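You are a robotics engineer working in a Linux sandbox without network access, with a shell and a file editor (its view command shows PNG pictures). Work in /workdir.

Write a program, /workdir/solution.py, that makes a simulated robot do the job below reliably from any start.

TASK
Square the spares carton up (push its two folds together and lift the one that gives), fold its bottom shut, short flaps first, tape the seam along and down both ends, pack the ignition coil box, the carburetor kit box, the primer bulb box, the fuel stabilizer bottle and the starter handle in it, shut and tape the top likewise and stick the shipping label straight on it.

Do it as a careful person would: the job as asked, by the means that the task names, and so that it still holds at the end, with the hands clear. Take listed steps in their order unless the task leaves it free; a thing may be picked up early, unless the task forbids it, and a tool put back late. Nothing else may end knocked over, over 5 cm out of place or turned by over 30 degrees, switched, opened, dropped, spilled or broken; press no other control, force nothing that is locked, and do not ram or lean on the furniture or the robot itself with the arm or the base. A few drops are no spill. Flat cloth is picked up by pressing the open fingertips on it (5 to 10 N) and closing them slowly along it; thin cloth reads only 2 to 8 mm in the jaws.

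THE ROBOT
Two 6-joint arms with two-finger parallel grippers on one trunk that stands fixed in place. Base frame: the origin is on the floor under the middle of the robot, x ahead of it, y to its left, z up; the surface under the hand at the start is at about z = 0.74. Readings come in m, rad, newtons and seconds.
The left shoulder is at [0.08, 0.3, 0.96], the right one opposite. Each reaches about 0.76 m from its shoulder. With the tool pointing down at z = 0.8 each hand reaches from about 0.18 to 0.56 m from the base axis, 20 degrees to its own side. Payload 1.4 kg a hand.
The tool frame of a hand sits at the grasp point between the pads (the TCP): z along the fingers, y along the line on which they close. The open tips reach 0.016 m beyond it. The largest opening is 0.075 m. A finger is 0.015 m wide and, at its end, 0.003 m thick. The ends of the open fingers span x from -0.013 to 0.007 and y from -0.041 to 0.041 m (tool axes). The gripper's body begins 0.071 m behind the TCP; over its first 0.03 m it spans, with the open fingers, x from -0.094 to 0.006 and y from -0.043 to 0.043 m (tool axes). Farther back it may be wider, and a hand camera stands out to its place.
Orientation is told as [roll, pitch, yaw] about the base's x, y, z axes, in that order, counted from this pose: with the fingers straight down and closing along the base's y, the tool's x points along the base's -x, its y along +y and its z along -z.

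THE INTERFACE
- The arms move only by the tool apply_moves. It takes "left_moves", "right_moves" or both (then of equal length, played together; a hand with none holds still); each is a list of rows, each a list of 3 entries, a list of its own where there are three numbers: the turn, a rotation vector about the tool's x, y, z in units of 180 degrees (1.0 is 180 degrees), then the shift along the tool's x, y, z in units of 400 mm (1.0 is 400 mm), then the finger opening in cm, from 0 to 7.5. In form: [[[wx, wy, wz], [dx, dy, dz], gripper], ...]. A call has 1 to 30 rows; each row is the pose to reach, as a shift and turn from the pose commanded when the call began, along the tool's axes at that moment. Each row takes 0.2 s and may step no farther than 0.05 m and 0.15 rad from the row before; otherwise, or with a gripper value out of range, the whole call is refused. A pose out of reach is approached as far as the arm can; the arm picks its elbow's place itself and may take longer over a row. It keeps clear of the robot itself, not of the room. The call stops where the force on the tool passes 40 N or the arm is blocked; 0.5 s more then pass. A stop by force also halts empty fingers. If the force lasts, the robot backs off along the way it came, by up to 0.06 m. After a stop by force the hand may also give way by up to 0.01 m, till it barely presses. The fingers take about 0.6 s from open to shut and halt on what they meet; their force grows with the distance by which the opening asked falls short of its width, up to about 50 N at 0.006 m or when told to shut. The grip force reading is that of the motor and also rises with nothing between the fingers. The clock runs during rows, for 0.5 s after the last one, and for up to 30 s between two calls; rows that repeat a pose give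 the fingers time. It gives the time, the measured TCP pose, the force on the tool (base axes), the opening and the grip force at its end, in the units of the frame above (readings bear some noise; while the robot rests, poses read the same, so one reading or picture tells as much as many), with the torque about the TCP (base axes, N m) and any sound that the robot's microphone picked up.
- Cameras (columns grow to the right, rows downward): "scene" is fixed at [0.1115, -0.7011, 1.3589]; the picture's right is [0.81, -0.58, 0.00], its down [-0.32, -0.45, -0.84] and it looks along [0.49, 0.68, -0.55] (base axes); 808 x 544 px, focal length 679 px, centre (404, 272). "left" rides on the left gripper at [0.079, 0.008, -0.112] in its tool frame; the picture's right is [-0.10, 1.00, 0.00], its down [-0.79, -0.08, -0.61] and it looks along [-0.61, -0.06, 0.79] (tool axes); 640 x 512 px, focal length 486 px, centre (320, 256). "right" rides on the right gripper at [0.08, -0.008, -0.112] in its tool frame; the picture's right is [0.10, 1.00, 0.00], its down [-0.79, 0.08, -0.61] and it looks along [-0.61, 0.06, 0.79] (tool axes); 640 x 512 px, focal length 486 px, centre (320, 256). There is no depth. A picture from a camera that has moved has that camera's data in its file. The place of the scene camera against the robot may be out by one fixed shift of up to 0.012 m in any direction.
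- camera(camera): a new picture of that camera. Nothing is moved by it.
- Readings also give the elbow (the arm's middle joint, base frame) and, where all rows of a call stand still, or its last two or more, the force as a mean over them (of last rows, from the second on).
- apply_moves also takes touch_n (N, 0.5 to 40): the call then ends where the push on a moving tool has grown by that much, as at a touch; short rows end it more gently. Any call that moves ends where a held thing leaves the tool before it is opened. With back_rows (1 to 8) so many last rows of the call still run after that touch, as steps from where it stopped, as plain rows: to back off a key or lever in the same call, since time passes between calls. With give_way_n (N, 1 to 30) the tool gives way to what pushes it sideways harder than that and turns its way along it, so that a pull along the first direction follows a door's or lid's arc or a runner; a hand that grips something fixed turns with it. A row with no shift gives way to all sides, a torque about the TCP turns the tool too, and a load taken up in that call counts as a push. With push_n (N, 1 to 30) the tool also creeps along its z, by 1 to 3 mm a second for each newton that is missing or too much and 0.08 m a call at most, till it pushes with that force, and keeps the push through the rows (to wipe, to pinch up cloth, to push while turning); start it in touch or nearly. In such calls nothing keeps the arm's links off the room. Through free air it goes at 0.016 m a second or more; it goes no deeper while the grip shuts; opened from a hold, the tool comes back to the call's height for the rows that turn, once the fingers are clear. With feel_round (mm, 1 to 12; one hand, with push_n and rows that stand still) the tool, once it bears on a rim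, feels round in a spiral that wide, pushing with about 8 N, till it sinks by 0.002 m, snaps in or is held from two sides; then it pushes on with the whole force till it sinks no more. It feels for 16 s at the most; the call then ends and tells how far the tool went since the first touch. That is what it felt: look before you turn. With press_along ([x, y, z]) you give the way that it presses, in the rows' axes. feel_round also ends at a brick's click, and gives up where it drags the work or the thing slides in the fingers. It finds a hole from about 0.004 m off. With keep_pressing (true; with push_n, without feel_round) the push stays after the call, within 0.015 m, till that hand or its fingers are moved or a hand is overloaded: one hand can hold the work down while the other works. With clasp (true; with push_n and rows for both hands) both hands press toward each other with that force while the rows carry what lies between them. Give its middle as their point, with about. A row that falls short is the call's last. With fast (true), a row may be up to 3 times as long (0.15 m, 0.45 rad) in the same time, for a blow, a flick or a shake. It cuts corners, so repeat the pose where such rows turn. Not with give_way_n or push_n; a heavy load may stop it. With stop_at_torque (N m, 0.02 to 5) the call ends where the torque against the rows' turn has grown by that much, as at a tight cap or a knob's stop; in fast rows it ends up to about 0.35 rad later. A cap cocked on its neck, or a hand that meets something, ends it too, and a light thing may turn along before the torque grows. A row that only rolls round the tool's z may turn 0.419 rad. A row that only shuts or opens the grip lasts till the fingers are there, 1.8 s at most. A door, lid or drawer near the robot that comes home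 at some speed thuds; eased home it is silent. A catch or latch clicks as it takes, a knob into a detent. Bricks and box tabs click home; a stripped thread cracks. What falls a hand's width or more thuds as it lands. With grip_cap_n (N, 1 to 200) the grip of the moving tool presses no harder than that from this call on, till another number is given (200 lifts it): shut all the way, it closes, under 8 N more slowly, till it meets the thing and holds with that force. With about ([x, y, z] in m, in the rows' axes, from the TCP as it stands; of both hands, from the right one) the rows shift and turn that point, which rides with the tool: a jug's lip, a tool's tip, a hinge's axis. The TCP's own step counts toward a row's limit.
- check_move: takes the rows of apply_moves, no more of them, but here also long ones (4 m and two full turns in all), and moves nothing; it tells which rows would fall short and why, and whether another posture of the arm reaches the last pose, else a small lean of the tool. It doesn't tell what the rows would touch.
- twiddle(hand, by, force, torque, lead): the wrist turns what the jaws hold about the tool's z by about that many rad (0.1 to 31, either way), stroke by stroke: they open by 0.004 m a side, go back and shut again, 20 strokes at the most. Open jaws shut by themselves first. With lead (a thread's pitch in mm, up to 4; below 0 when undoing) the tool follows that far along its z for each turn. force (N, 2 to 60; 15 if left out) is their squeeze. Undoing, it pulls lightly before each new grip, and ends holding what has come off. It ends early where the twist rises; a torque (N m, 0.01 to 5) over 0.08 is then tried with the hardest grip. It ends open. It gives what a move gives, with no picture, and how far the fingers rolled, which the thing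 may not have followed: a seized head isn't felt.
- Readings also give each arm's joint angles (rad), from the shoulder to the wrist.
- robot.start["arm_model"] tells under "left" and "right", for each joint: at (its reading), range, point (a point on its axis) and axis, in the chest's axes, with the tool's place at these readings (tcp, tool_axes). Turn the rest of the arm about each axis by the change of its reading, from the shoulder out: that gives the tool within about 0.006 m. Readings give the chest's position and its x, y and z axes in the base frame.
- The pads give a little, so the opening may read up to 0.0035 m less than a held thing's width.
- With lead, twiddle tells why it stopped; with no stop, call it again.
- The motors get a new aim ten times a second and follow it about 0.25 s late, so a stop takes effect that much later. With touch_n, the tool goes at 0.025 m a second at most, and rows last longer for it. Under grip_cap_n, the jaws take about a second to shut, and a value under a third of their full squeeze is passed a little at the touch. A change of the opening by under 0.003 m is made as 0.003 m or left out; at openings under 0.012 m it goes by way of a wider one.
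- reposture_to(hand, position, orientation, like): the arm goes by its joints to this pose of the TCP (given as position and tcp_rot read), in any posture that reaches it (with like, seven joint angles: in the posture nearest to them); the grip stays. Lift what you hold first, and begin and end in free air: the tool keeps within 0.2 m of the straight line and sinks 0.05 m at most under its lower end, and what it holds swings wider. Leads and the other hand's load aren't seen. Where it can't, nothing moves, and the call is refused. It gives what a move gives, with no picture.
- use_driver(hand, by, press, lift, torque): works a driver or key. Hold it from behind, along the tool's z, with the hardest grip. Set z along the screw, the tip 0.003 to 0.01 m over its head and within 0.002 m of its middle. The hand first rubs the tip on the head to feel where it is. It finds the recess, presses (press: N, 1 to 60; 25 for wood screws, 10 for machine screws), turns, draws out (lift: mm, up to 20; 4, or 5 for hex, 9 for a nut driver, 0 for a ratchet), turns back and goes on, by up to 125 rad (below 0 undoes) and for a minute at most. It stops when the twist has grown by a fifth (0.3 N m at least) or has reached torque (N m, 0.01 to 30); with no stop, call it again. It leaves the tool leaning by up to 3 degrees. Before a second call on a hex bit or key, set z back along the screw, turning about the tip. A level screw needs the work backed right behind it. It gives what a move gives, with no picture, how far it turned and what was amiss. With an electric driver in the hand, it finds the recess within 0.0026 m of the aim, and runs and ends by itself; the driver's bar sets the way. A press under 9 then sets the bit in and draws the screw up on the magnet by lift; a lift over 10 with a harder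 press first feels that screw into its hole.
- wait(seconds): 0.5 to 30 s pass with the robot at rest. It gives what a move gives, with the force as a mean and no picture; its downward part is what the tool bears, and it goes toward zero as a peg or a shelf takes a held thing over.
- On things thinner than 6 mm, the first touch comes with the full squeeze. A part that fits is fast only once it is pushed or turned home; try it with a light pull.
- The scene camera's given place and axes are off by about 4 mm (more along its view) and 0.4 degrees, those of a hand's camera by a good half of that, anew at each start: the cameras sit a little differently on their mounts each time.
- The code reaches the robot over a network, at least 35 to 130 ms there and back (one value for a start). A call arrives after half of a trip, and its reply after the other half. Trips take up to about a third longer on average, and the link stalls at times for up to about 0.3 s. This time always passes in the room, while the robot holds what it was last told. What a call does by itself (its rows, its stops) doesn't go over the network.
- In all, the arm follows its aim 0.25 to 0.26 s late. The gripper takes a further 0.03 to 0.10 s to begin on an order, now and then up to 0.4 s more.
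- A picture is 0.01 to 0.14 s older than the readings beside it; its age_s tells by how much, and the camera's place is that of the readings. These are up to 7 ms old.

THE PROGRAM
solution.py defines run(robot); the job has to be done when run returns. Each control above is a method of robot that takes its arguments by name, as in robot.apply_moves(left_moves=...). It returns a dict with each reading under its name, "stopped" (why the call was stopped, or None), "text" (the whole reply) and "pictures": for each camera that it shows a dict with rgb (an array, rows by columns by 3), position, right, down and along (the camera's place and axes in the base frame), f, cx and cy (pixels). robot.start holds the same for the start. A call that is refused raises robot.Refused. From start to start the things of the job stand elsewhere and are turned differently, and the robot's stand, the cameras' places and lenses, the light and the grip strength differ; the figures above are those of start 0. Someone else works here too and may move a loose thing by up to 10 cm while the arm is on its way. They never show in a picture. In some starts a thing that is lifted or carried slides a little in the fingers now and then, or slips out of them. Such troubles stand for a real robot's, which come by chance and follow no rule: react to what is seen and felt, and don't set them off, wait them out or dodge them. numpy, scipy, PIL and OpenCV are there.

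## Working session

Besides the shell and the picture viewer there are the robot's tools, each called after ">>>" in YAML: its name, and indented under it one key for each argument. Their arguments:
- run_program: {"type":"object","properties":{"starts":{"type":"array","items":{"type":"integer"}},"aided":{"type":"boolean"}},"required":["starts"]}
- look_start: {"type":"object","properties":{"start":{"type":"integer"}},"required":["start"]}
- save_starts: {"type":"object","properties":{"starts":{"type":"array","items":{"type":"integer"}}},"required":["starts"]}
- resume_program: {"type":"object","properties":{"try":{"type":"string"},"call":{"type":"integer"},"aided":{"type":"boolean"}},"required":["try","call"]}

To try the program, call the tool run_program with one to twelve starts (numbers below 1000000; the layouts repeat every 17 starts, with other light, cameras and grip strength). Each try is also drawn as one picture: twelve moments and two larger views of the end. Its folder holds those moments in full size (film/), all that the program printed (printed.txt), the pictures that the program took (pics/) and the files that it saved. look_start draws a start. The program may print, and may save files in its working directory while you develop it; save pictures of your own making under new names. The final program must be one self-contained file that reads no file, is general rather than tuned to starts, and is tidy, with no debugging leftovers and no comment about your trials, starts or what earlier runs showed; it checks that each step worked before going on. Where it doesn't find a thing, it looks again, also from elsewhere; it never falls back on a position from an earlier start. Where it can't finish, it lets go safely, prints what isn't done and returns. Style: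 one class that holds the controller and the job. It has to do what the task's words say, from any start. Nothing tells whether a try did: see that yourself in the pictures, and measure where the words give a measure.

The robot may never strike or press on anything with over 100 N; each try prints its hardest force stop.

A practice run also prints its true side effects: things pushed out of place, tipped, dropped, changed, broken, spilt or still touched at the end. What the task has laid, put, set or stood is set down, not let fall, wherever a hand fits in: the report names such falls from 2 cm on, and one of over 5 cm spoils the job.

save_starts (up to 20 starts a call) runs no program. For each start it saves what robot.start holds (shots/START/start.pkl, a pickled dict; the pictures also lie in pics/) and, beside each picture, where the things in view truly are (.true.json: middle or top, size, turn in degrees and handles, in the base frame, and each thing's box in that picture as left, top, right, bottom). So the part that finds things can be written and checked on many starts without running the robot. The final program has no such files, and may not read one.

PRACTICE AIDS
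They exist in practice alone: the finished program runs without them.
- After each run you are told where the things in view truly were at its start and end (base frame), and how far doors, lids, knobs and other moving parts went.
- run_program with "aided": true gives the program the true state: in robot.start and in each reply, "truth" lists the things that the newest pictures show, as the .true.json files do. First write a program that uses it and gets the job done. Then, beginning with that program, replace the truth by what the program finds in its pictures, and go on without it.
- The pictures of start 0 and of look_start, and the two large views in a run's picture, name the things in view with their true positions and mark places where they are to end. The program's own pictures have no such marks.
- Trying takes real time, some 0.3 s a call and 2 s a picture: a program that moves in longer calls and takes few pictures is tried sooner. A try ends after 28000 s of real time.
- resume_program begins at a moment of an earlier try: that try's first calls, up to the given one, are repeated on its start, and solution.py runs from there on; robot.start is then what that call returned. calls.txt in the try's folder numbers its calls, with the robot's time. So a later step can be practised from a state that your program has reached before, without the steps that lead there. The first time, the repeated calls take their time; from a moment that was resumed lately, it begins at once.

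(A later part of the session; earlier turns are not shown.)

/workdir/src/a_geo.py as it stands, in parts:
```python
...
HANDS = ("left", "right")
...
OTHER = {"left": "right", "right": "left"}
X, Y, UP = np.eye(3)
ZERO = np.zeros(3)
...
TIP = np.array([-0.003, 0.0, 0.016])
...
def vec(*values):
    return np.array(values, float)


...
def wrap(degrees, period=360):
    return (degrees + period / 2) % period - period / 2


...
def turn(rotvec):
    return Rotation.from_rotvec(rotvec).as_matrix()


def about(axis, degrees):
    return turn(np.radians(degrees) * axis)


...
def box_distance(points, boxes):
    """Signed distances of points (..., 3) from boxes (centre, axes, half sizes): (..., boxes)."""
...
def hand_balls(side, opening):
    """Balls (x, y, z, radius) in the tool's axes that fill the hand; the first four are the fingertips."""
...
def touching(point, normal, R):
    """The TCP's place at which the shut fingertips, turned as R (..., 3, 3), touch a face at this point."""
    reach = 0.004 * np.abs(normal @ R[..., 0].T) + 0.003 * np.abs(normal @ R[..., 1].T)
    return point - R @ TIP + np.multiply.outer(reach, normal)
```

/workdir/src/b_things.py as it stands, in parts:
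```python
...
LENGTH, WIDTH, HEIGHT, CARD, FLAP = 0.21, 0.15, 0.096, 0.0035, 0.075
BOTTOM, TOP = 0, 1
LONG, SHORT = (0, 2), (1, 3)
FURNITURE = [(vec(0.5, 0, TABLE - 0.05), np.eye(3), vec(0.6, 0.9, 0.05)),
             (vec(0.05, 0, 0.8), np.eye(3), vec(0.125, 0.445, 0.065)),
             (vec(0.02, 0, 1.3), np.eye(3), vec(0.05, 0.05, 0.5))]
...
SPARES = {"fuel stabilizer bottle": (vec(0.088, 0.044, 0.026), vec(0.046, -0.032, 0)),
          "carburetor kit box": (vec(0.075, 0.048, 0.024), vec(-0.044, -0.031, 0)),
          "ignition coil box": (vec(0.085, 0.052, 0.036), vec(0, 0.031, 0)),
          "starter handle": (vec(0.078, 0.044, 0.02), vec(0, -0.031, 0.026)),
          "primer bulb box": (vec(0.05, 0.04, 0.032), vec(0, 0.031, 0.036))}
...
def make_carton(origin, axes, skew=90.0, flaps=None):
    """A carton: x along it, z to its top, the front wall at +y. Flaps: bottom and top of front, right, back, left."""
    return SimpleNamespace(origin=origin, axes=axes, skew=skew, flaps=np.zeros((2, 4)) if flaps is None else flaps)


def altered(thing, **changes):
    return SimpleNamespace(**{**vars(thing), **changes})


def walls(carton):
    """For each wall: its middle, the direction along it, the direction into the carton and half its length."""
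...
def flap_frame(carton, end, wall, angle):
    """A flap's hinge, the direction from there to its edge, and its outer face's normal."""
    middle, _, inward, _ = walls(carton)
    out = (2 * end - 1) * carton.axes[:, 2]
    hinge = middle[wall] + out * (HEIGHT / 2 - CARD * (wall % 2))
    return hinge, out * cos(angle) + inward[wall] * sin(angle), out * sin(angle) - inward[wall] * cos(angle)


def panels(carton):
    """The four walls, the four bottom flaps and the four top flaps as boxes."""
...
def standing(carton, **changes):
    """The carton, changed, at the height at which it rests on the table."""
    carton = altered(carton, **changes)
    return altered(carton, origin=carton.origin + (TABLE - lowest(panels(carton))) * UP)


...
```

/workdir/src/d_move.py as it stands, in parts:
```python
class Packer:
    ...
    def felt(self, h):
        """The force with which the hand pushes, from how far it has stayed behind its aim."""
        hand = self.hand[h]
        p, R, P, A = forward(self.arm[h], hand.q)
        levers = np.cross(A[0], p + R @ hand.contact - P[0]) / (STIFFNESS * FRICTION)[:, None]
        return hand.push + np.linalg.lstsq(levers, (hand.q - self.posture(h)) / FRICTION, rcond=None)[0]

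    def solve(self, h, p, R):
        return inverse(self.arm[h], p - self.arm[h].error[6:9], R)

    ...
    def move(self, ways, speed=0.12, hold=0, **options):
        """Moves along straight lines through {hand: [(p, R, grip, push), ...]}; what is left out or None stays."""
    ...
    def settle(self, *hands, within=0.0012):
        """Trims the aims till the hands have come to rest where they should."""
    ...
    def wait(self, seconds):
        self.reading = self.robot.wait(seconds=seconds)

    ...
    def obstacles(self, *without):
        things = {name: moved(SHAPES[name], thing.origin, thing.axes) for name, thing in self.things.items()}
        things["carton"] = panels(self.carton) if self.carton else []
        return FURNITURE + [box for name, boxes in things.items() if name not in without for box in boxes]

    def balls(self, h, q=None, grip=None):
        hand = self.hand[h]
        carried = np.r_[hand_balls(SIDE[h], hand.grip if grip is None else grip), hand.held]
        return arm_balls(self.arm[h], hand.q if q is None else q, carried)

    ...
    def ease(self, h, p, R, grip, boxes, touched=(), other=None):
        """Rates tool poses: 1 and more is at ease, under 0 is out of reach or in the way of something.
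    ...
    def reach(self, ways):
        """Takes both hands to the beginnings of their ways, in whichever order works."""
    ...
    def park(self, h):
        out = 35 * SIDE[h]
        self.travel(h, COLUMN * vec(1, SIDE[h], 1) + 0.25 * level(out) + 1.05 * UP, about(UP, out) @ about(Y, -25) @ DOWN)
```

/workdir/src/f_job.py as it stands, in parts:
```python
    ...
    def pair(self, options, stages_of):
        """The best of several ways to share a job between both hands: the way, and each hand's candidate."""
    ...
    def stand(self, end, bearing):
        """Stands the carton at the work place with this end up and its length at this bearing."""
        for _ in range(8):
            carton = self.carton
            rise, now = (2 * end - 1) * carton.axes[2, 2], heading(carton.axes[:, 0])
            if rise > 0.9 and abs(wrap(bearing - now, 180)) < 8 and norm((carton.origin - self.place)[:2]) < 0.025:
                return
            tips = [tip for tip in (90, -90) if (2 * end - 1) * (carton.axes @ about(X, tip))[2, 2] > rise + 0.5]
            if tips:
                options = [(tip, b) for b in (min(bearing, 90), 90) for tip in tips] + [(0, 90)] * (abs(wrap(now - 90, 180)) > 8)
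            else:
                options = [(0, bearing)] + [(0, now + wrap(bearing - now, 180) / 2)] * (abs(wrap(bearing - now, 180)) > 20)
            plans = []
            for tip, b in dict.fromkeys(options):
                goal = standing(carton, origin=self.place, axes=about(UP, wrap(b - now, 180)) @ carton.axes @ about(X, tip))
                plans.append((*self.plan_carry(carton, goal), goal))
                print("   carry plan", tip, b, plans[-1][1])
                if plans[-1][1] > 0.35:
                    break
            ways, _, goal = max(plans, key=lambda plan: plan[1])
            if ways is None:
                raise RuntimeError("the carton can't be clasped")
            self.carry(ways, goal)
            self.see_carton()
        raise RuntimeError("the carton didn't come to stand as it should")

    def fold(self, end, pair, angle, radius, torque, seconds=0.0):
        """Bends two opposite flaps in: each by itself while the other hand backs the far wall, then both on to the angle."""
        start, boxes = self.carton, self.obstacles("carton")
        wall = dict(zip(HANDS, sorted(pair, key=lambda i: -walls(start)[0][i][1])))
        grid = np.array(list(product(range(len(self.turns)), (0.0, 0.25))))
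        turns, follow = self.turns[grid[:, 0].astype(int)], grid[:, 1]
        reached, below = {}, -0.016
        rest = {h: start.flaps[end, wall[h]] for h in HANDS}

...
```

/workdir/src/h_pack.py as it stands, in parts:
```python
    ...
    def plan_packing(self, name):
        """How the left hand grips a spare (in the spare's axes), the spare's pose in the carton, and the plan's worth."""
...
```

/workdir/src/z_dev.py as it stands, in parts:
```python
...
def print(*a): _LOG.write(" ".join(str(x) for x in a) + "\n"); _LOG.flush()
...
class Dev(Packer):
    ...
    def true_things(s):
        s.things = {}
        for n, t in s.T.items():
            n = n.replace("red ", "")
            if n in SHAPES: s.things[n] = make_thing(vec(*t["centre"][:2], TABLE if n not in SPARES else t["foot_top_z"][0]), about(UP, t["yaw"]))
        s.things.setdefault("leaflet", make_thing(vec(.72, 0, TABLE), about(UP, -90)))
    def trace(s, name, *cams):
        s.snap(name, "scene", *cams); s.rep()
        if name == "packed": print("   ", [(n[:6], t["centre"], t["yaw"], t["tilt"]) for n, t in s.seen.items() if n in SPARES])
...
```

```bash
cd /workdir; cat src/g_tape.py src/h_pack.py
```

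```text
    # ------------------------------------------------------------ taping

    def gun_grip(self, gun):
        return gun.origin + gun.axes @ GUN_GRIP, gun.axes @ GUN_GRIP_TURN

    def take_gun(self):
        hand, (p, R) = self.hand["right"], self.gun_grip(self.things["tape gun"])
        self.travel("right", p + 0.07 * UP, R, 5.0)
        self.move({"right": [(p + 0.02 * UP,), (p,)]}, speed=0.06, hold=1)
        self.settle("right")
        self.nudge("right", grip=0, hold=4)
        self.gun_home = self.things.pop("tape gun")
        hand.weight, hand.middle = GUN_WEIGHT, (GUN_MIDDLE - GUN_GRIP) @ GUN_GRIP_TURN
        hand.contact, hand.held = (ROLLER - GUN_GRIP) @ GUN_GRIP_TURN, gun_balls()
        self.nudge("right", 0.01 * UP, speed=0.03)
        if not self.nudge("right", 0.09 * UP, speed=0.08):
            raise RuntimeError("the gun slipped")

    def let_go(self, h, grip):
        hand = self.hand[h]
        hand.weight, hand.contact, hand.held = 0.0, TIP, np.zeros((0, 4))
        self.nudge(h, grip=grip, push=ZERO, hold=2)

    def put_gun(self):
        p, R = self.gun_grip(self.gun_home)
        self.travel("right", p + 0.06 * UP, R)
        self.settle("right", within=0.003)
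        self.move({"right": [(p + 0.004 * UP,)]}, speed=0.05)
        self.hand["right"].weight = 0.0
        self.move({"right": [(p,)]}, speed=0.03, hold=1)
        self.let_go("right", 5.0)
        self.nudge("right", 0.08 * UP)
        self.things["tape gun"] = self.gun_home

    def seam(self, toward=150):
        """The middle of the carton's upper face, and the direction along it."""
        along = level(heading(self.carton.axes[:, 0]))
        return self.carton.origin + (HEIGHT + CARD) / 2 * UP, along * np.sign(along @ level(toward))

    def hold_flaps(self, end, force=15.0):
        """The left hand's open fingers lay both long flaps down, near the end at which the tape will arrive."""
        top, along = self.seam()
        R = frame(-along * sin(38) - UP * cos(38), along)
        way = [(touching(top + 0.068 * along + (0.056 * cos(a) + gap) * UP, UP, R), R, min(7.5, 200 * (0.076 - 0.056 * sin(a))),
                -UP * push) for a, gap, push in [(35, 0.035, 0), (35, 0.005, 0)] + [(a, 0, (a - 40) / 5) for a in range(45, 91, 9)]]
        self.travel("left", *way[0][:3])
        self.move({"left": way[1:] + [(None, None, None, -force * UP)]}, speed=0.04, hold=2)
        flaps = self.carton.flaps.copy()
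        flaps[end] = 90
        self.carton = altered(self.carton, flaps=flaps)

    def tape_way(self, legs=0.055):
        """The roller's way up one end, along the seam and down the other: runs from the middle, places, normals."""
        top, along = self.seam()
        half, chamfer, way = LENGTH / 2 + CARD, 0.006, []
        for s in (-1, 1):
            corner, part = top + s * (half - chamfer) * along - chamfer * UP, []
            for a in (0, 30, 60, 90):
                normal = UP * cos(a) + s * along * sin(a)
                part.append((s * (half - chamfer + 0.02 * np.radians(a)), corner + (chamfer + ROLLER_RADIUS) * normal, normal))
            part.append((part[-1][0] + s * (legs - chamfer), part[-1][1] - (legs - chamfer) * UP, normal))
            way += part[::s]
        runs, places, normals = (np.array(part) for part in zip(*way))
        fine = np.arange(runs[0], runs[-1], 0.001)
        places, normals = (np.stack([np.interp(fine, runs, part) for part in v.T], 1) for v in (places, normals))
        return fine, places, unit(normals)

    def tape(self, end):
        """Rolls the tape on from end to end and cuts it, while the left hand holds the flaps and the carton."""
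        self.take_gun()
        self.hold_flaps(end)
        self.trace("held")
        (top, along), (runs, places, normals) = self.seam(), self.tape_way()
        across, shift = np.cross(UP, along), np.zeros(3)
        leans = np.interp(runs, [-0.14, -0.1, -0.02, 0.1, 0.135], [5, 0, -5, -45, -52])
        forces = np.interp(np.abs(runs), [0.085, 0.097, 0.135, 0.148], [5.5, 3, 3, 5.5])

        def at(k, gap=0.0, force=1.0, drag=0.0, lean=None):
            p, R = gun_pose(places[k] + shift + gap * normals[k], along, leans[k] if lean is None else lean)
            return p, R, 0, drag * np.cross(across, normals[k]) - force * forces[k] * normals[k]

        def backed(way, **options):
            down = self.hand["left"].push[2] * UP
            return self.move({"right": way, "left": [(None, None, None, down - 0.7 * w[3] * vec(1, 1, 0)) for w in way]}, **options)

        def roll(goal):
            for _ in range(25):
                off = self.point("right") - places - shift
                k = np.argmin(norm(off - np.outer(off @ across, across)))
                pull = self.felt("right") @ np.cross(across, normals[k])
                print(f"   #{self.n} run {runs[k]:.3f} n {off[k] @ normals[k] * 1e3:.1f} side {(off[k] + shift) @ across * 1e3:.1f} Fn {-self.felt('right') @ normals[k]:.1f} drag {pull:.1f} w {self.reading['right_width']}")
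                if runs[k] > goal - 0.004:
                    return
                shift[:] -= 0.3 * across * ((off[k] + shift) @ across)
                if forces[k] > 5:
                    shift[:] += 0.7 * normals[k] * np.clip(off[k] @ normals[k], -0.005, 0.005)
                ahead = min(k + (12 if 0.07 < abs(runs[k] + 0.005) < 0.155 else 24), np.searchsorted(runs, goal), len(runs) - 1)
                backed([at(j, drag=np.clip(pull, 0, 8)) for j in np.linspace(k, ahead, 4).astype(int)[1:]], speed=0.05)
            raise RuntimeError("the tape gun doesn't roll on")

        self.travel("right", *at(0, 0.025)[:3])
        self.settle("right", within=0.002)
        backed([at(0, 0.008, 0), at(0)], speed=0.03, hold=3)
        shift += along * np.clip((self.point("right") - places[0]) @ along, -0.015, 0.015)
        self.trace("touch")
        roll(-0.02)
        self.trace("half")
        self.hold_aside([self.balls("right", self.solve("right", *at(k)[:2])[0]) for k in np.searchsorted(runs, [-0.02, 0.03, 0.08, 0.12, 0.17])])
        roll(runs[-1])
        for lean in range(-45, -24, 5):
            backed([at(-1, lean=lean)], speed=0.05)
            if "snap" in self.reading["text"]:
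                break
        else:
            raise RuntimeError("the tape wasn't cut")
        backed([at(-1, 0, 0, lean=lean), at(-1, 0.03, 0, lean=lean)], speed=0.04)
        self.move({"left": [(None, None, None, ZERO), (self.aim("left")[0] + 0.03 * UP,)]}, speed=0.06)
        self.put_gun()

    def hold_aside(self, gun_ways):
        """The left hand leaves the seam, which the tape holds by now, and presses on the carton beside it."""
        (top, along), (p, R) = self.seam(), self.aim("left")
        side, boxes = np.cross(along, UP), self.obstacles("carton")
        self.move({"left": [(p, R, None, ZERO), (p + 0.012 * UP,), (p + 0.012 * UP + 0.04 * side - 0.04 * R[:, 2],)]}, speed=0.06)
        spots = touching(top + 0.055 * side - 0.03 * along, UP, self.turns)
        k, _ = self.best("left", [(spots + rise * UP, self.turns, boxes, panels(self.carton), other)
                                  for rise, other in [(0.03, gun_ways[0])] + [(0, other) for other in gun_ways]],
                         0.5 * (1 + self.turns[:, 2, 2]))
        if k is None:
            raise RuntimeError("the left hand can't hold the carton beside the seam")
        self.travel("left", spots[k] + 0.03 * UP, self.turns[k], 0)
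        self.move({"left": [(spots[k],), (None, None, None, -12 * UP)]}, speed=0.05)

    # ------------------------------------------------------------ packing

    def plan_packing(self, name):
        """How the left hand grips a spare (in the spare's axes), the spare's pose in the carton, and the plan's worth."""
        thing, (size, spot) = self.things[name], SPARES[name]
        floor = make_thing(self.carton.origin - (HEIGHT / 2 - 1.5 * CARD) * UP, about(UP, heading(self.seam(90)[1])))
        grid = list(product((0, 180), (0, 180), range(0, 36, 5), np.arange(0, size[0] / 2 - 0.012, 0.005), (0, 6, 12)))
        grips, goals = [], []
        for way, end, tilt, ahead, lean in grid:
            R = about(UP, way) @ about(Y, -tilt) @ np.diag([1.0, -1.0, -1.0])
            grips.append((level(way) * ahead + max(0.005, size[2] - 0.02) * UP - R @ TIP, R))
            goals.append((floor.origin + floor.axes @ (spot + size[1] / 2 * sin(lean) * UP),
                          floor.axes @ about(X, lean * np.sign(spot[1])) @ about(UP, end - way)))
        (g, G), (o, A) = ([np.array(part) for part in zip(*poses)] for poses in (grips, goals))
        boxes, table = self.obstacles(name)[1:], FURNITURE[:1]
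        take, put = (thing.origin + g @ thing.axes.T, thing.axes @ G), (o + np.einsum("nij,nj->ni", A, g), A @ G)
        stages = [(p + rise * UP, R, boxes, table) for (p, R), rises in ((put, (0, 0.05, 0.1, 0.2)), (take, (0, 0.07))) for rise in rises]
        costs = np.array([8 * ahead + lean / 100 + tilt / 300 for _, _, tilt, ahead, lean in grid])
        k, worth = self.best("left", stages, costs, 100 * size[1] + 0.4)
        print("   packing plan", name, None if k is None else grid[k], worth)
        return (None, None, worth) if k is None else ((g[k], G[k]), make_thing(o[k], A[k]), worth)

    def take_spare(self, name, grip):
        hand, thing, size = self.hand["left"], self.things[name], SPARES[name][0]
        p, R = thing.origin + thing.axes @ grip[0], thing.axes @ grip[1]
        self.travel("left", p + 0.06 * UP, R, min(7.5, 100 * size[1] + 2))
        self.move({"left": [(p + 0.015 * UP,)]}, speed=0.08)
        self.settle("left", within=0.002)
        self.move({"left": [(p,)]}, speed=0.04)
        self.nudge("left", grip=0, hold=5, grip_cap_n=SPARE_SQUEEZE)
        self.rep("left")
        del self.things[name]
        hand.grip, hand.held, hand.weight, hand.middle = 0, spare_balls(name, *grip), 1.0, (size[2] / 2 * UP - grip[0]) @ grip[1]
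        return self.nudge("left", 0.05 * UP, speed=0.06)

    def put_spare(self, name, grip, goal, rise):
        p, R = goal.origin + goal.axes @ grip[0], goal.axes @ grip[1]
        self.travel("left", p + rise * UP, R)
        self.settle("left", within=0.002)
        self.trace("over", "left")
        self.move({"left": [(p + 0.02 * UP,)]}, speed=0.08)
        self.settle("left", within=0.002)
        self.move({"left": [(p, R, None, -1.5 * UP)]}, speed=0.03, hold=1)
        self.rep("left")
        self.let_go("left", 100 * SPARES[name][0][1] + 0.7)
        self.move({"left": [(p + 0.03 * UP,)]}, speed=0.05)
        self.move({"left": [(p + rise * UP,)]})
        self.things[name] = make_thing(goal.origin, about(UP, heading(goal.axes[:, 0])))

    def pack(self):
        self.park("right")
        for name in SPARES:
            grip, goal, _ = self.plan_packing(name)
            self.take_spare(name, grip)
            self.put_spare(name, grip, goal, self.carton.origin[2] + HEIGHT / 2 + FLAP + 0.025 - goal.origin[2])
            self.trace("packed", "left")
            self.see_carton()

    # ------------------------------------------------------------ the label

    def take_label(self):
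        feeder = self.things["label feeder"]
        inward = feeder.axes[:, 1]
        grid = list(product((28, 35, 42), (1, -1)))
        R = np.array([frame(inward * cos(tilt) - UP * sin(tilt), flip * np.cross(UP, inward)) for tilt, flip in grid])
        p = feeder.origin + feeder.axes @ LABEL_END + PINCH * inward - R @ TIP
        away = 0.09 * (0.6 * UP - 0.8 * inward)
        k, _ = self.best("right", [(p + shift, R, self.obstacles()) for shift in (ZERO, -0.035 * inward, away)],
                         np.array([tilt / 30 for tilt, _ in grid]), 3.0)
        if k is None:
            raise RuntimeError("the label is out of reach")
        self.travel("right", p[k] - 0.035 * inward, R[k], 3.0)
        self.settle("right")
        self.move({"right": [(p[k],)]}, speed=0.04)
        self.nudge("right", grip=0, hold=4)
        self.nudge("right", away, speed=0.05)
        self.nudge("right", 0.05 * UP)
        return grid[k]

    def lay_label(self, tilt, flip):
        """Lands the label's free end, lowers it taut, and lets go while the left hand holds it down."""
        top, along = self.seam(90)
        R, free = frame(along * cos(tilt) - UP * sin(tilt), flip * np.cross(UP, along)), LABEL[1] - PINCH
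        self.hand["right"].held = np.array([[x, -flip * 0.25 * z, z, 0.015] for x in (-0.025, 0.025) for z in (0.04, 0.07, 0.1)])

        def at(angle, rise=0.0):
            return top + LABEL[1] / 2 * along + 0.99 * free * (UP * sin(angle) - along * cos(angle)) + rise * UP - R @ TIP, R

        self.park("left")
        self.travel("right", *at(tilt + 14, 0.03))
        self.settle("right")
        self.move({"right": [at(angle) for angle in np.linspace(tilt + 14, 5, 6)]}, speed=0.04)
        self.hand["right"].held = np.zeros((0, 4))
        spots, boxes = touching(top, UP, self.turns), self.obstacles("carton")
        k, _ = self.best("left", [(spots + x * along + z * UP, self.turns, boxes, panels(self.carton), other)
                                  for x, z, other in ((0.035, 0, self.balls("right")), (0.035, 0.03, self.balls("right")), (-0.05, 0, None))],
                         1 + self.turns[:, :, 2] @ unit(UP + 0.5 * along))
        self.travel("left", spots[k] + 0.035 * along + 0.03 * UP, self.turns[k], 0)
        self.move({"left": [(spots[k] + 0.035 * along,), (None, None, None, -6 * UP)]}, speed=0.05)
        self.nudge("right", grip=1.0, hold=2)
        self.nudge("right", -0.04 * along, speed=0.04)
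        self.nudge("right", 0.05 * (UP - along))
        self.park("right")
        way = [(None, None, None, ZERO), (self.aim("left")[0] + 0.008 * UP,)]
        for i, x in enumerate(np.linspace(0.047, -0.047, 6)):
            for y in (-0.025, 0, 0.025)[::1 - 2 * (i % 2)]:
                p = spots[k] + x * along + y * np.cross(UP, along)
                way += [(p + 0.008 * UP,), (p, None, None, -2.4 * UP), (p, None, None, -4.8 * UP), (p,), (p, None, None, -2.4 * UP), (p + 0.008 * UP, None, None, ZERO)]
        self.move({"left": way}, speed=0.14)
        self.nudge("left", 0.04 * UP)
```

```bash
cd /workdir; cat src/z_dev.py e24.py b2.sh fk.py fake.py m.sh
```

```text
import pickle, os, time as _time
np.set_printoptions(precision=4, suppress=True, linewidth=220)
_LOG = open("log.txt", "w") if os.getcwd() != "/workdir" else __import__("sys").stdout
def print(*a): _LOG.write(" ".join(str(x) for x in a) + "\n"); _LOG.flush()
WN = ["front", "right", "back", "left"]
class Spy:
    def __init__(s, robot, dev): s.robot, s.dev, s.start, s.Refused = robot, dev, robot.start, robot.Refused
    def __getattr__(s, name):
        def call(**kw):
            r = getattr(s.robot, name)(**kw); s.dev.n += 1; s.dev.upd(r)
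            if r.get("stopped") or "out of reach" in r.get("text", ""): print("  STOP", s.dev.n, [l for l in r["text"].split("\n") if not l.startswith(("t:", "left_", "right_", "chest", "right joints", "left joints"))])
            elif name != "camera":
                x = [l for l in r["text"].split("\n") if not l.startswith(("t:", "left_", "right_", "chest", "right joints", "left joints"))]
                if any(x): print("  TEXT", s.dev.n, x)
            return r
        return call
class Dev(Packer):
    def __init__(s, robot, state=None, cal=None):
        s.n = 0; s.k = 0; s.T = {}; s.upd(robot.start)
        start = robot.start
        if "arm_model" not in start: start["arm_model"] = pickle.load(open("/workdir/shots/3/start.pkl", "rb"))["arm_model"]
        super().__init__(Spy(robot, s))
        if state:
            f = open(f"/workdir/runs/{state[0]}/states.pkl", "rb"); got = None
            try:
                while True:
                    n, b = pickle.load(f)
                    if n <= state[1]: got = b
            except EOFError: pass
            s.__dict__.update(pickle.loads(got)); s.n = state[1]
        if cal:
            c = pickle.load(open(f"/workdir/v/cal{cal}.pkl", "rb"))
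            for h in HANDS: s.arm[h].error = np.r_[c[h][:6], c[h][12:], c[h][6:12]]; s.resync(h)
    def upd(s, r):
        if r.get("truth"): s.seen = {t["name"]: t for t in r["truth"]}; s.T.update(s.seen)
    def mark(s, name):
        s.wait(0.5); print("MARK", name, "call", s.n, "t", s.reading["t"]); s.save()
    def save(s):
        import io
        s.__dict__.setdefault("_states", {})[s.n] = pickle.dumps({k: v for k, v in s.__dict__.items() if k not in ("robot", "reading", "turns", "_states") and not k.startswith("_")})
        with open("states.pkl", "ab") as f: pickle.dump((s.n, s._states.pop(s.n)), f)
    def play(s, rows, **kw):
        s.save(); ok = super().play(rows, **kw); s.save(); return ok
    def true_carton(s, T=None):
        T = s.seen if T is None else T
        c = altered(s.carton) if s.carton else make_carton(ZERO, np.eye(3)); c.flaps = c.flaps.copy(); names = {"spares carton": 0}
        for i, w in enumerate(WN):
            if i: names[f"spares carton {w} wall"] = i
            for e, en in enumerate(("bottom", "top")):
                n = f"spares carton {w} {en} flap"; names[n] = 4 + 4 * e + i
                if n in T: c.flaps[e, i] = T[n]["now"]
            if i and f"spares carton {w} wall" in T: a = T[f"spares carton {w} wall"]["now"]; c.skew = 180 - a if i == 2 else a
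        c0 = altered(c, origin=ZERO, axes=np.eye(3)); P = panels(c0); A, B = [], []
        for n, k in names.items():
            if n in T:
                A.append(P[k][0]); B.append(T[n]["centre"])
                if k >= 4: A.append(flap_frame(c0, k // 4 - 1, k % 4, 0)[0]); B.append(T[n]["pivot"])
        if len(A) < 4: return None
        A, B = np.array(A), np.array(B); R = Rotation.align_vectors(B - B.mean(0), A - A.mean(0))[0].as_matrix()
        c.axes, c.origin = R, B.mean(0) - R @ A.mean(0); c.seen = [k for n, k in names.items() if n in T]
        return c
    def show(s, c):
        if c is None: return "unseen"
        z = c.axes[:, 2]; f = lambda e: " ".join("%d" % c.flaps[e, i] if 4 + 4 * e + i in getattr(c, "seen", range(12)) else "?" for i in range(4))
        return f"at {c.origin.round(3)} x {heading(c.axes[:, 0]):.1f} z {z.round(2)} skew {c.skew:.0f} bot [{f(0)}] top [{f(1)}]"
    def rep(s, *hands):
        for h in hands or HANDS:
            (p, R), (a, Ra) = s.pose(h), s.aim(h)
            print(f"  #{s.n} t={s.reading['t']} {h[0]} pt", s.point(h).round(3), "e", (1e3 * (s.point(h) - a - Ra @ s.hand[h].contact)).round(1), "deg", np.degrees(rotvec_of(R @ Ra.T)).round(1), "F", s.reading[h + "_ft_force"], "w", s.reading[h + "_width"], s.reading[h + "_grasp_force"], "cmd", (1e3 * (s.commanded(h)[0] - s.hand[h].command[0])).round(0), np.degrees(rotvec_of(s.commanded(h)[1] @ s.hand[h].command[1].T)).round(1))
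    def snap(s, name, *cams):
        s.k += 1; T = {}
        for c in cams or ("scene",):
            p = s.robot.camera(camera=c)["pictures"][c]; T.update(s.seen)
            cv2.imwrite(f"s{s.k:02d}_{name}_{c}.jpg", np.ascontiguousarray(p["rgb"][:, :, ::-1]), [1, 93])
        c = s.true_carton(T); print("==", name, f"#{s.n}", s.show(c)); return c
    def true_things(s):
        s.things = {}
        for n, t in s.T.items():
            n = n.replace("red ", "")
            if n in SHAPES: s.things[n] = make_thing(vec(*t["centre"][:2], TABLE if n not in SPARES else t["foot_top_z"][0]), about(UP, t["yaw"]))
        s.things.setdefault("leaflet", make_thing(vec(.72, 0, TABLE), about(UP, -90)))
    def trace(s, name, *cams):
        s.snap(name, "scene", *cams); s.rep()
        if name == "packed": print("   ", [(n[:6], t["centre"], t["yaw"], t["tilt"]) for n, t in s.seen.items() if n in SPARES])
    def see_carton(s):
        c = s.snap("see", "scene", "left", "right")
        if c is not None and not getattr(s.robot.robot, "rows", None) == 0: s.carton = c
    def look_at(d, h, target, az, el, dist, grip=None):
        eye = target + dist * (level(az) * cos(el) + UP * sin(el)); look = unit(target - eye); s = SIDE[h]
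        C = frame(vec(-.61, -.06 * s, .79), vec(-.1 * s, 1, 0)) @ about(X, -12)
        R = np.array([frame(look, about(look, a) @ np.cross(look, UP + .01 * X)) @ C.T for a in range(0, 360, 10)]); P = eye - R @ vec(.079, .008 * s, -.112)
        k, w = d.best(h, [(P, R, d.obstacles(), (), d.balls(OTHER[h]))], np.zeros(len(R)))
        if k is None: print("no view", h, az, el); return False
        d.travel(h, P[k], R[k], grip); return True
def run(robot):
    d=Dev(robot,state=('036_start3',304)); d.true_things(); d.place=vec(.39,0,0)
    if getattr(robot,'rows',None)==0:
        for h in HANDS: robot.put(h,*d.hand[h].command)
        d.wait(.5)
    d.stand(TOP,70); d.mark('upright')
    d.pack(); d.mark('packed')
    if getattr(robot,'rows',None)!=0: return
    d.stand(TOP,90); d.fold(TOP,SHORT,143,.047,.2,10); d.mark('short'); d.place=vec(.42,-.02,0); d.stand(TOP,150); d.fold(TOP,LONG,90,.057,.3,2); d.mark('long'); d.tape(TOP); d.mark('taped')
    d.place=vec(.39,0,0); d.stand(TOP,90); d.lay_label(*d.take_label()); d.mark('done')
#!/bin/bash
cat src/[a-y]_*.py src/z_dev.py "$@" > solution.py; python3 -m py_compile solution.py
"""python fk.py START : runs solution.py on the kinematic stand-in"""
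import sys,runpy,time,os,fake,lay
os.chdir('/workdir'); st=int(sys.argv[1]); T=list(lay.truth(st).values()); os.makedirs('tmp/f',exist_ok=True); os.chdir('tmp/f')
G=runpy.run_path('/workdir/solution.py'); t=time.time()
try: G['run'](fake.Fake(G,st,truth=T))
finally: print(open('log.txt').read()[-int(sys.argv[2]) if len(sys.argv)>2 else -6000:]); print('cpu',round(time.time()-t,1))
"""kinematic stand-in for the robot, to check plans offline"""
import pickle,sys,numpy as np
class Fake:
    class Refused(Exception): pass
    def __init__(s,G,start=3,q=None,truth=None):
        s.G=G; s.start=pickle.load(open(f'/workdir/shots/{start}/start.pkl','rb')); s.r=dict(s.start); s.truth=truth
        s.arm={h:G['make_arm'](s.start['arm_model'][h],np.array(s.start['chest position']),np.array(s.start['chest axes'])) for h in G['HANDS']}
        s.cmd={h:(np.array(s.r[h+'_position']),G['Rotation'].from_euler('xyz',s.r[h+'_tcp_rot']).as_matrix()@G['DOWN']) for h in s.arm}
        for h,c in (q or {}).items(): s.put(h,*c)
        s.start=dict(s.r,truth=truth); s.rows=0
    def put(s,h,p,R):
        G=s.G; s.cmd[h]=(p,R); q,m=G['inverse'](s.arm[h],p,R)
        s.r[h+'_position']=p; s.r[h+'_tcp_rot']=G['Rotation'].from_matrix(R@G['DOWN']).as_euler('xyz'); s.r[h+'_joint angles']=np.insert(q[0],2,0)
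    def apply_moves(s,**kw):
        G=s.G
        for h in s.arm:
            if h+'_moves' in kw:
                rows=kw[h+'_moves']; assert len(rows)<=30; p0,R0=s.cmd[h]; n=len(rows)
                for w,d,g in rows:
                    p,R=p0+R0@np.array(d)*.4,R0@G['turn'](np.array(w)*np.pi)
                    assert np.linalg.norm(p-s.cmd[h][0])<.05 and np.linalg.norm(G['rotvec_of'](R.T@s.cmd[h][1]))<.15
                    s.put(h,p,R)
        return s.wait(.2*n+.5)
    def wait(s,seconds): s.r['t']=round(s.r['t']+seconds,1); return dict(s.r,stopped=None,text='',truth=s.truth)
    def camera(s,camera): return dict(pictures={camera:s.start['pictures'][camera]},truth=s.truth)
#!/bin/bash
d=$(ls -d runs/* | sort | tail -1); python3 -c "import cv2,numpy;cv2.imwrite('v/a.png',numpy.zeros((8,8,3),'u1'))"; python3 mont.py v/a.png $1 $2 $d/${3:-s}*${4}.jpg 2>/dev/null; echo $d
```

```bash
cd /workdir; python3 - <<'E'
s=open('src/f_job.py').read()
s=s.replace("[(0, 90)] * (abs(wrap(now - 90, 180)) > 8)","[(0, 90)] * bool(abs(wrap(now - 90, 180)) > 8)").replace("] * (abs(wrap(bearing - now, 180)) > 20)","] * bool(abs(wrap(bearing - now, 180)) > 20)")
open('src/f_job.py','w').write(s)
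E
./b2.sh e24.py; python3 fk.py 3 30000 2>&1| grep -v "^==\|  #\|sweep" | tail -60
```

```text
   carry plan 90 70 -inf
   carry plan -90 70 -inf
   carry plan 90 90 1.0455056161939116
   carry plan 90 70 -inf
   carry plan 90 90 0.3747642267645125
   carry plan 0 70 0.8927008839156138
MARK upright call 330 t 44.3
   packing plan fuel stabilizer bottle (180, 0, 5, np.float64(0.02), 12) -0.2566796959119679
    [('igniti', [0.568, 0.298, 0.758], -24.0, 0), ('carbur', [0.275, 0.443, 0.752], 23.0, 0), ('primer', [0.443, 0.494, 0.756], -74.0, 0), ('fuel s', [0.397, 0.355, 0.753], -61.0, 0), ('starte', [0.289, 0.322, 0.75], -93.0, 0)]
   packing plan carburetor kit box None -inf

cpu 8.0
Traceback (most recent call last):
  File "/workdir/fk.py", line 5, in <module>
    try: G['run'](fake.Fake(G,st,truth=T))
         ~~~~~~~~^^^^^^^^^^^^^^^^^^^^^^^^^
  File "/workdir/solution.py", line 1133, in run
    d.pack(); d.mark('packed')
    ~~~~~~^^
  File "/workdir/solution.py", line 974, in pack
    self.take_spare(name, grip)
    ~~~~~~~~~~~~~~~^^^^^^^^^^^^
  File "/workdir/solution.py", line 945, in take_spare
    p, R = thing.origin + thing.axes @ grip[0], thing.axes @ grip[1]
                                       ~~~~^^^
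TypeError: 'NoneType' object is not subscriptable
```

```bash
cd /workdir; cat > tmp/dbg1.py <<'E'
def run(robot):
    d=Dev(robot,state=('036_start3',304)); d.true_things(); d.place=vec(.39,0,0)
    d.carton=standing(make_carton(d.place,about(UP,70),flaps=np.array([[90.]*4,[0]*4])))
    for h in HANDS: robot.put(h,*d.hand[h].command)
    d.wait(.5); d.park('right')
    old=d.best
    def best(h,stages,costs,grip=0):
        tot=np.full(len(costs),9.)
        for p,R,*ar in stages:
            m=(d.solve(h,p,R)[1]-.02)/.12; r=d.ease(h,p,R,grip,*ar); tot=np.minimum(tot,r); print('   stage reach',(m>0).sum(),'ok',(r>0).sum(),r.max().round(2),'cum',(tot>0).sum())
        return old(h,stages,costs,grip)
    d.best=best
    for n in SPARES:
        g,goal,w=d.plan_packing(n); print(d.things[n].origin)
E
./b2.sh tmp/dbg1.py; python3 fk.py 3 30000 2>&1| tail -60
```

```text
   stage reach 666 ok 0 -0.04 cum 0
   stage reach 656 ok 154 0.95 cum 0
   stage reach 620 ok 248 1.1 cum 0
   stage reach 392 ok 392 3.53 cum 0
   stage reach 672 ok 666 3.5 cum 0
   stage reach 672 ok 672 5.83 cum 0
   packing plan fuel stabilizer bottle None -inf
[0.397 0.355 0.74 ]
   stage reach 452 ok 2 0.01 cum 2
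   stage reach 438 ok 174 0.81 cum 2
   stage reach 392 ok 210 0.91 cum 2
   stage reach 252 ok 252 2.21 cum 2
   stage reach 288 ok 264 2.59 cum 1
   stage reach 288 ok 288 5.24 cum 1
   packing plan carburetor kit box (180, 180, 5, np.float64(0.025), 12) -0.3305901429742252
[0.275 0.443 0.74 ]
   stage reach 614 ok 12 0.22 cum 12
   stage reach 564 ok 214 0.9 cum 12
   stage reach 474 ok 206 1.09 cum 12
   stage reach 210 ok 210 3.09 cum 0
   stage reach 24 ok 24 2.63 cum 0
   stage reach 6 ok 6 0.18 cum 0
   packing plan ignition coil box None -inf
[0.568 0.298 0.74 ]
   stage reach 522 ok 86 0.77 cum 86
   stage reach 488 ok 184 1.01 cum 86
   stage reach 428 ok 352 1.93 cum 86
   stage reach 230 ok 230 3.18 cum 46
   stage reach 576 ok 540 3.43 cum 46
   stage reach 576 ok 576 4.85 cum 46
   packing plan starter handle (180, 180, 10, np.float64(0.015), 12) 0.42459467164051623
[0.289 0.322 0.74 ]
   stage reach 246 ok 64 0.9 cum 64
   stage reach 210 ok 90 1.26 cum 54
   stage reach 170 ok 158 1.9 cum 34
   stage reach 52 ok 52 2.22 cum 0
   stage reach 288 ok 288 3.93 cum 0
   stage reach 288 ok 288 4.93 cum 0
   packing plan primer bulb box None -inf
[0.443 0.494 0.74 ]

cpu 1.3
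```

```bash
cd /workdir; cat > tmp/dbg1.py <<'E'
def run(robot):
    d=Dev(robot,state=('036_start3',304)); d.true_things(); d.place=vec(.39,0,0)
    for h in HANDS: robot.put(h,*d.hand[h].command)
    d.carton=None; d.wait(.5); d.park('right')
    B=np.r_[hand_balls(1,5)]
    for place,hd in (((.39,0),70),((.36,.05),50),((.36,.05),140),((.40,.05),0)):
      d.carton=standing(make_carton(vec(*place,0),about(UP,hd),flaps=np.array([[90.]*4,[0]*4]))); P=panels(d.carton); A=d.carton.axes; o=d.carton.origin-(HEIGHT/2-CARD)*UP
      print(place,hd)
      for way in (0,180):
       for tilt in (0,10,20,30):
        best=None
        for x in np.arange(-.06,.061,.003):
          for y in (-.03,.03):
           for lean in (0,8):
            R=A@about(X,lean*np.sign(y))@about(UP,way)@about(Y,-tilt)@np.diag([1.,-1,-1]); p=o+A@vec(x,y,.014)-R@TIP
            q,m=d.solve('left',p,R)
            if m[0]<0: continue
            c,r=d.balls('left',q,5.2); g=box_distance(c,P[:4]+P[8:])[0]-r[:,None]; i,j=np.unravel_index(g.argmin(),g.shape)
            if best is None or g.min()>best[0]: best=(round(g.min(),4),round(x,3),y,lean,'ball',B[i] if i<len(B) else i-len(B),'panel',j,'m',m[0].round(2))
        print('  way',way,'tilt',tilt,*(best or ()))
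E
./b2.sh tmp/dbg1.py; python3 fk.py 3 30000 2>&1| tail -60
```

```text
(0.39, 0) 70
  way 0 tilt 0 0.0021 -0.009 -0.03 8 ball 10 panel 6 m 0.74
  way 0 tilt 10 -0.0043 0.024 0.03 0 ball [ 0.087  0.008 -0.123  0.021] panel 5 m 0.61
  way 0 tilt 20 -0.0046 0.054 0.03 8 ball 10 panel 7 m 0.33
  way 0 tilt 30 -0.0115 -0.03 0.03 0 ball [-0.044  0.    -0.115  0.034] panel 7 m 0.01
  way 180 tilt 0 0.0006 0.009 -0.03 8 ball 10 panel 6 m 0.21
  way 180 tilt 10 -0.003 -0.021 0.03 0 ball [-0.075  0.036 -0.062  0.011] panel 0 m 0.18
  way 180 tilt 20 -0.003 -0.054 0.03 0 ball [-0.075  0.036 -0.062  0.011] panel 0 m 0.16
  way 180 tilt 30 -0.003 -0.06 0.03 0 ball [-0.075  0.036 -0.062  0.011] panel 0 m 0.19
(0.36, 0.05) 50
  way 0 tilt 0 0.0 -0.006 -0.03 8 ball 10 panel 6 m 0.6
  way 0 tilt 10 -0.003 0.006 0.03 0 ball [-0.005 -0.036 -0.062  0.011] panel 0 m 0.67
  way 0 tilt 20 -0.003 0.042 0.03 0 ball [-0.005 -0.036 -0.062  0.011] panel 0 m 0.66
  way 0 tilt 30 -0.0055 -0.036 0.03 8 ball [-0.044  0.    -0.115  0.034] panel 7 m 0.48
  way 180 tilt 0 0.0 0.012 -0.03 8 ball [-0.079 -0.029 -0.086  0.017] panel 5 m 0.62
  way 180 tilt 10 -0.003 -0.006 0.03 0 ball [-0.075  0.036 -0.062  0.011] panel 0 m 0.68
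  way 180 tilt 20 -0.003 -0.042 0.03 0 ball [-0.075  0.036 -0.062  0.011] panel 0 m 0.66
  way 180 tilt 30 -0.0055 0.036 -0.03 0 ball [-0.044  0.    -0.115  0.034] panel 5 m 0.51
(0.36, 0.05) 140
  way 0 tilt 0 0.0005 0.057 0.03 8 ball [ 0.058  0.007 -0.124  0.009] panel 5 m 0.87
  way 0 tilt 10 -0.0048 0.06 -0.03 0 ball [ 0.087  0.008 -0.123  0.021] panel 5 m 0.61
  way 0 tilt 20 -0.0093 0.015 -0.03 0 ball [-0.044  0.    -0.15   0.034] panel 7 m 0.16
  way 0 tilt 30 -0.0177 0.045 -0.03 0 ball 9 panel 7 m 0.0
  way 180 tilt 0
  way 180 tilt 10
  way 180 tilt 20
  way 180 tilt 30
(0.4, 0.05) 0
  way 0 tilt 0
  way 0 tilt 10
  way 0 tilt 20
  way 0 tilt 30
  way 180 tilt 0 0.0005 -0.057 0.03 8 ball [ 0.058  0.007 -0.124  0.009] panel 7 m 0.69
  way 180 tilt 10 -0.0048 -0.06 0.03 0 ball [ 0.087  0.008 -0.123  0.021] panel 7 m 0.61
  way 180 tilt 20 -0.0123 -0.012 0.03 0 ball [-0.044  0.    -0.15   0.034] panel 5 m 0.19
  way 180 tilt 30 -0.0173 -0.039 0.03 0 ball 9 panel 5 m 0.02

cpu 2.3
```

```bash
cd /workdir; python3 - <<'E'
s=open('src/f_job.py').read()
i=s.index("    def fold(self, end, pair, angle")
s=s[:i]+'''    # ------------------------------------------------------------ the flaps

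    def plan_flaps(self, end, pair, side, radius, stages):
        """How the hands bear on two opposite flaps, from outside (side 1) or from inside (-1).

        A stage gives for the left and the right hand: its flap's angle (None: at rest), the tips' gap and their radius."""
        start, boxes = self.carton, self.obstacles("carton")
        wall = dict(zip(HANDS, sorted(pair, key=lambda i: -walls(start)[0][i][1])))
        rest = {h: start.flaps[end, wall[h]] for h in HANDS}
        turns, follow = np.concatenate([self.turns] * 2), np.repeat([0.0, 0.3], len(self.turns))

        def poses(h, aside, rows, angle, gap=0.0, out=radius):
            angle = 0 if out < 0 else rest[h] if angle is None else angle
            hinge, edge, face = flap_frame(start, end, wall[h], angle)
            R = turn(np.outer(follow[rows], np.radians(angle) * np.cross(face, edge))) @ turns[rows]
            point = hinge + out * edge + side * (CARD / 2 + gap) * face + aside * walls(start)[1][pair[0]]
            return touching(point, side * face, R), R, side * face

        def bent(angles):
            flaps = start.flaps.copy()
            flaps[end, list(wall.values())] = [rest[h] if a is None else a for h, a in zip(HANDS, angles)]
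            return altered(start, flaps=flaps)

        def stages_of(aside, h):
            return ([(*poses(h, aside, slice(None), *stage[HANDS.index(h)])[:2], boxes, panels(bent([s[0] for s in stage])))
                     for stage in stages], 0.3 * (1 + side * turns[:, :, 2] @ flap_frame(start, end, wall[h], side * 60)[2]))

        def at(h, angle, gap=0.0, out=radius, force=0.0):
            p, R, face = poses(h, found[0], slice(found[1][h], found[1][h] + 1), angle, gap, out)
            return p[0], R[0], 0, -face * force

        found, worth = self.pair((0, 0.02, -0.02) if pair == SHORT else (0,), stages_of)
        print("flap plan", found, worth)
        if found is None:
            raise RuntimeError("the flaps are out of reach")
        return SimpleNamespace(end=end, wall=wall, side=side, radius=radius, at=at, bent=bent, reached=dict(rest),
                               force=CREASE[pair] / radius)

    def sweep(self, work, hands, goal):
        """Pushes flaps on step by step, each time with the force that the last step took."""
        for _ in range(12):
            ways = {}
            for h in hands:
                hinge, edge, face = flap_frame(self.carton, work.end, work.wall[h], 0)
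                spot = self.point(h) - hinge
                spot = spot @ edge - 1j * (spot @ face)
                now = work.reached[h] = np.angle(spot, deg=True) + work.side * np.degrees((CARD / 2 + 0.003) / work.radius)
                force = np.clip(self.felt(h) @ work.at(h, now, force=1)[3], 0.5 * work.force, 1.4 * work.force)
                print("   sweep", h, round(now), "r %.3f" % abs(spot), "f %.1f" % force, self.felt(h).round(1))
                left = work.side * (goal - now)
                if left > 5 and abs(spot) > 0.03:
                    ways[h] = [work.at(h, now + work.side * min(22, left + 2) * f / 3, force=force) for f in (1, 2, 3)]
            if not ways:
                return True
            if len(hands) == 1:
                ways[OTHER[h]] = [(None, None, None, -way[3] * vec(1, 1, 0)) for way in ways[h]]
            self.move(ways, speed=0.07)
        return False

    @staticmethod
    def release(work, h):
        """The way on which a hand lets its flap spring back."""
        return [work.at(h, work.reached[h] * f) for f in np.linspace(0.95, 0.5, 5)] + [work.at(h, 0.45 * work.reached[h], 0.015)]

    def splay(self):
        """Bends the short top flaps out, so that a hand fits into the carton."""
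        stages = [(-80,), (-40,), (None,), (None, 0.015), (None, 0.015, FLAP + 0.02)]
        work = self.plan_flaps(TOP, SHORT, -1, 0.052, list(zip(stages, stages)))
        self.reach({h: [work.at(h, *stages[-1])] for h in HANDS})
        self.move({h: [work.at(h, *stages[-2]), work.at(h, None)] for h in HANDS}, speed=0.06)
        self.settle(*HANDS, within=0.003)
        self.sweep(work, HANDS, -80)
        self.trace("splayed")
        self.wait(4)
        self.move({h: self.release(work, h) for h in HANDS}, speed=0.06)
        self.carton = work.bent([0.55 * work.reached[h] for h in HANDS])

    def fold(self, end, pair, angle, radius, seconds):
        """Bends two opposite flaps in: each by itself while the other hand backs the far wall, then both on to the angle."""
        back, off = (None, 0, -0.016), (None, 0.015, -0.016)
        work = self.plan_flaps(end, pair, 1, radius, [
            [(angle,), (angle,)], [(90,), (90,)], [(45,), (90,)], [(None,), back], [(90,), back], [(45, *back[1:]), (None,)],
            [(45, *back[1:]), (45,)], [(None, 0.02), off], [(45, *off[1:]), (None, 0.02)]])
        at = work.at
        self.reach({"left": [at("left", None, 0.02)], "right": [at("right", *off)]})
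        self.move({"left": [at("left", None)], "right": [at("right", *back)]}, speed=0.05)
        self.settle(*HANDS, within=0.003)
        self.trace("start")
        if not self.sweep(work, ["left"], 90):
            self.move({"left": [at("left", None, 0.02)], "right": [at("right", *off)]})
            return False
        around = [at("left", 20, 0.02), at("left", 0, 0.015, 0.02), at("left", *off)]
        self.move({"left": self.release(work, "left") + around + [at("left", *back)],
                   "right": [(None, None, None, ZERO)] * 6 + [at("right", *off), at("right", None, 0.015), at("right", None)]}, speed=0.09)
        self.settle(*HANDS, within=0.003)
        self.sweep(work, ["right"], 90)
        self.move({"left": around[::-1] + [at("left", 45, 0.005)], "right": [(None, None, None, -work.force * UP)]}, speed=0.09)
        self.sweep(work, HANDS, 90)
        self.sweep(work, HANDS, angle)
        self.trace("bent")
        self.wait(seconds)
        self.move({h: self.release(work, h) for h in HANDS}, speed=0.06)
        self.carton = work.bent([0.6 * work.reached[h] for h in HANDS])
        return min(work.reached.values()) > angle - 10
'''
open('src/f_job.py','w').write(s)
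s=open('src/b_things.py').read()
s=s.replace("LONG, SHORT = (0, 2), (1, 3)\n","LONG, SHORT = (0, 2), (1, 3)\nCREASE = {LONG: 0.3, SHORT: 0.2}\n")
open('src/b_things.py','w').write(s)
E
cat > tmp/dbg1.py <<'E'
def run(robot):
    d=Dev(robot,state=('036_start3',304)); d.true_things()
    for h in HANDS: robot.put(h,*d.hand[h].command)
    d.carton=None; d.wait(.5); d.park('right'); d.park('left')
    class Done(Exception): pass
    def stop(w): raise Done
    d.reach=stop
    def t(f,*a):
        try: f(*a)
        except (Done,RuntimeError) as e: pass
    for place,hd in (((.38,0),135),((.40,-.01),140),((.42,-.02),150),((.38,0),150)):
      print(place,hd)
      up=make_carton(vec(*place,0),about(UP,hd),flaps=np.array([[90.]*4,[0]*4])); dn=make_carton(vec(*place,0),about(UP,hd)@about(X,180))
      d.carton=standing(dn); t(d.fold,BOTTOM,SHORT,145,.047,1)
      d.carton.flaps[0,[1,3]]=88; t(d.fold,BOTTOM,LONG,90,.057,1)
      d.carton=standing(up); t(d.splay)
      d.carton.flaps[1,[1,3]]=-42; t(d.fold,TOP,SHORT,140,.047,1)
      d.carton.flaps[1,[1,3]]=88; t(d.fold,TOP,LONG,90,.057,1)
E
./b2.sh tmp/dbg1.py; python3 fk.py 3 30000 2>&1| tail -60
```

```text
(0.38, 0) 135
flap plan (-0.02, {'right': np.int64(8886), 'left': np.int64(8686)}) 0.4616709288727676
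flap plan (0, {'left': np.int64(9115), 'right': np.int64(3878)}) 1.260201896665471
flap plan (0.02, {'left': np.int64(5349), 'right': np.int64(8121)}) 0.03593336697431487
flap plan (0, {'right': np.int64(8388), 'left': np.int64(8993)}) -0.051687968589802576
flap plan (0, {'left': np.int64(3979), 'right': np.int64(4190)}) 1.2807971979661692
(0.4, -0.01) 140
flap plan (0, {'right': np.int64(9202), 'left': np.int64(8554)}) 0.08169473445820452
flap plan (0, {'left': np.int64(9115), 'right': np.int64(3878)}) 1.2656430176694715
flap plan None -inf
flap plan None -inf
flap plan (0, {'left': np.int64(9115), 'right': np.int64(3878)}) 1.2656430176694715
(0.42, -0.02) 150
flap plan None -inf
flap plan (0, {'left': np.int64(9615), 'right': np.int64(4191)}) 1.2814844695608651
flap plan (0, {'left': np.int64(4604), 'right': np.int64(8937)}) -0.05740244787137894
flap plan None -inf
flap plan (0, {'left': np.int64(9615), 'right': np.int64(4191)}) 1.2814844695608651
(0.38, 0) 150
flap plan None -inf
flap plan (0, {'left': np.int64(9614), 'right': np.int64(4383)}) 1.2814844695608651
flap plan (0, {'left': np.int64(10364), 'right': np.int64(8625)}) 0.17462900808162204
flap plan None -inf
flap plan (0, {'left': np.int64(9427), 'right': np.int64(3565)}) 1.2767710072495362

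cpu 41.2
```

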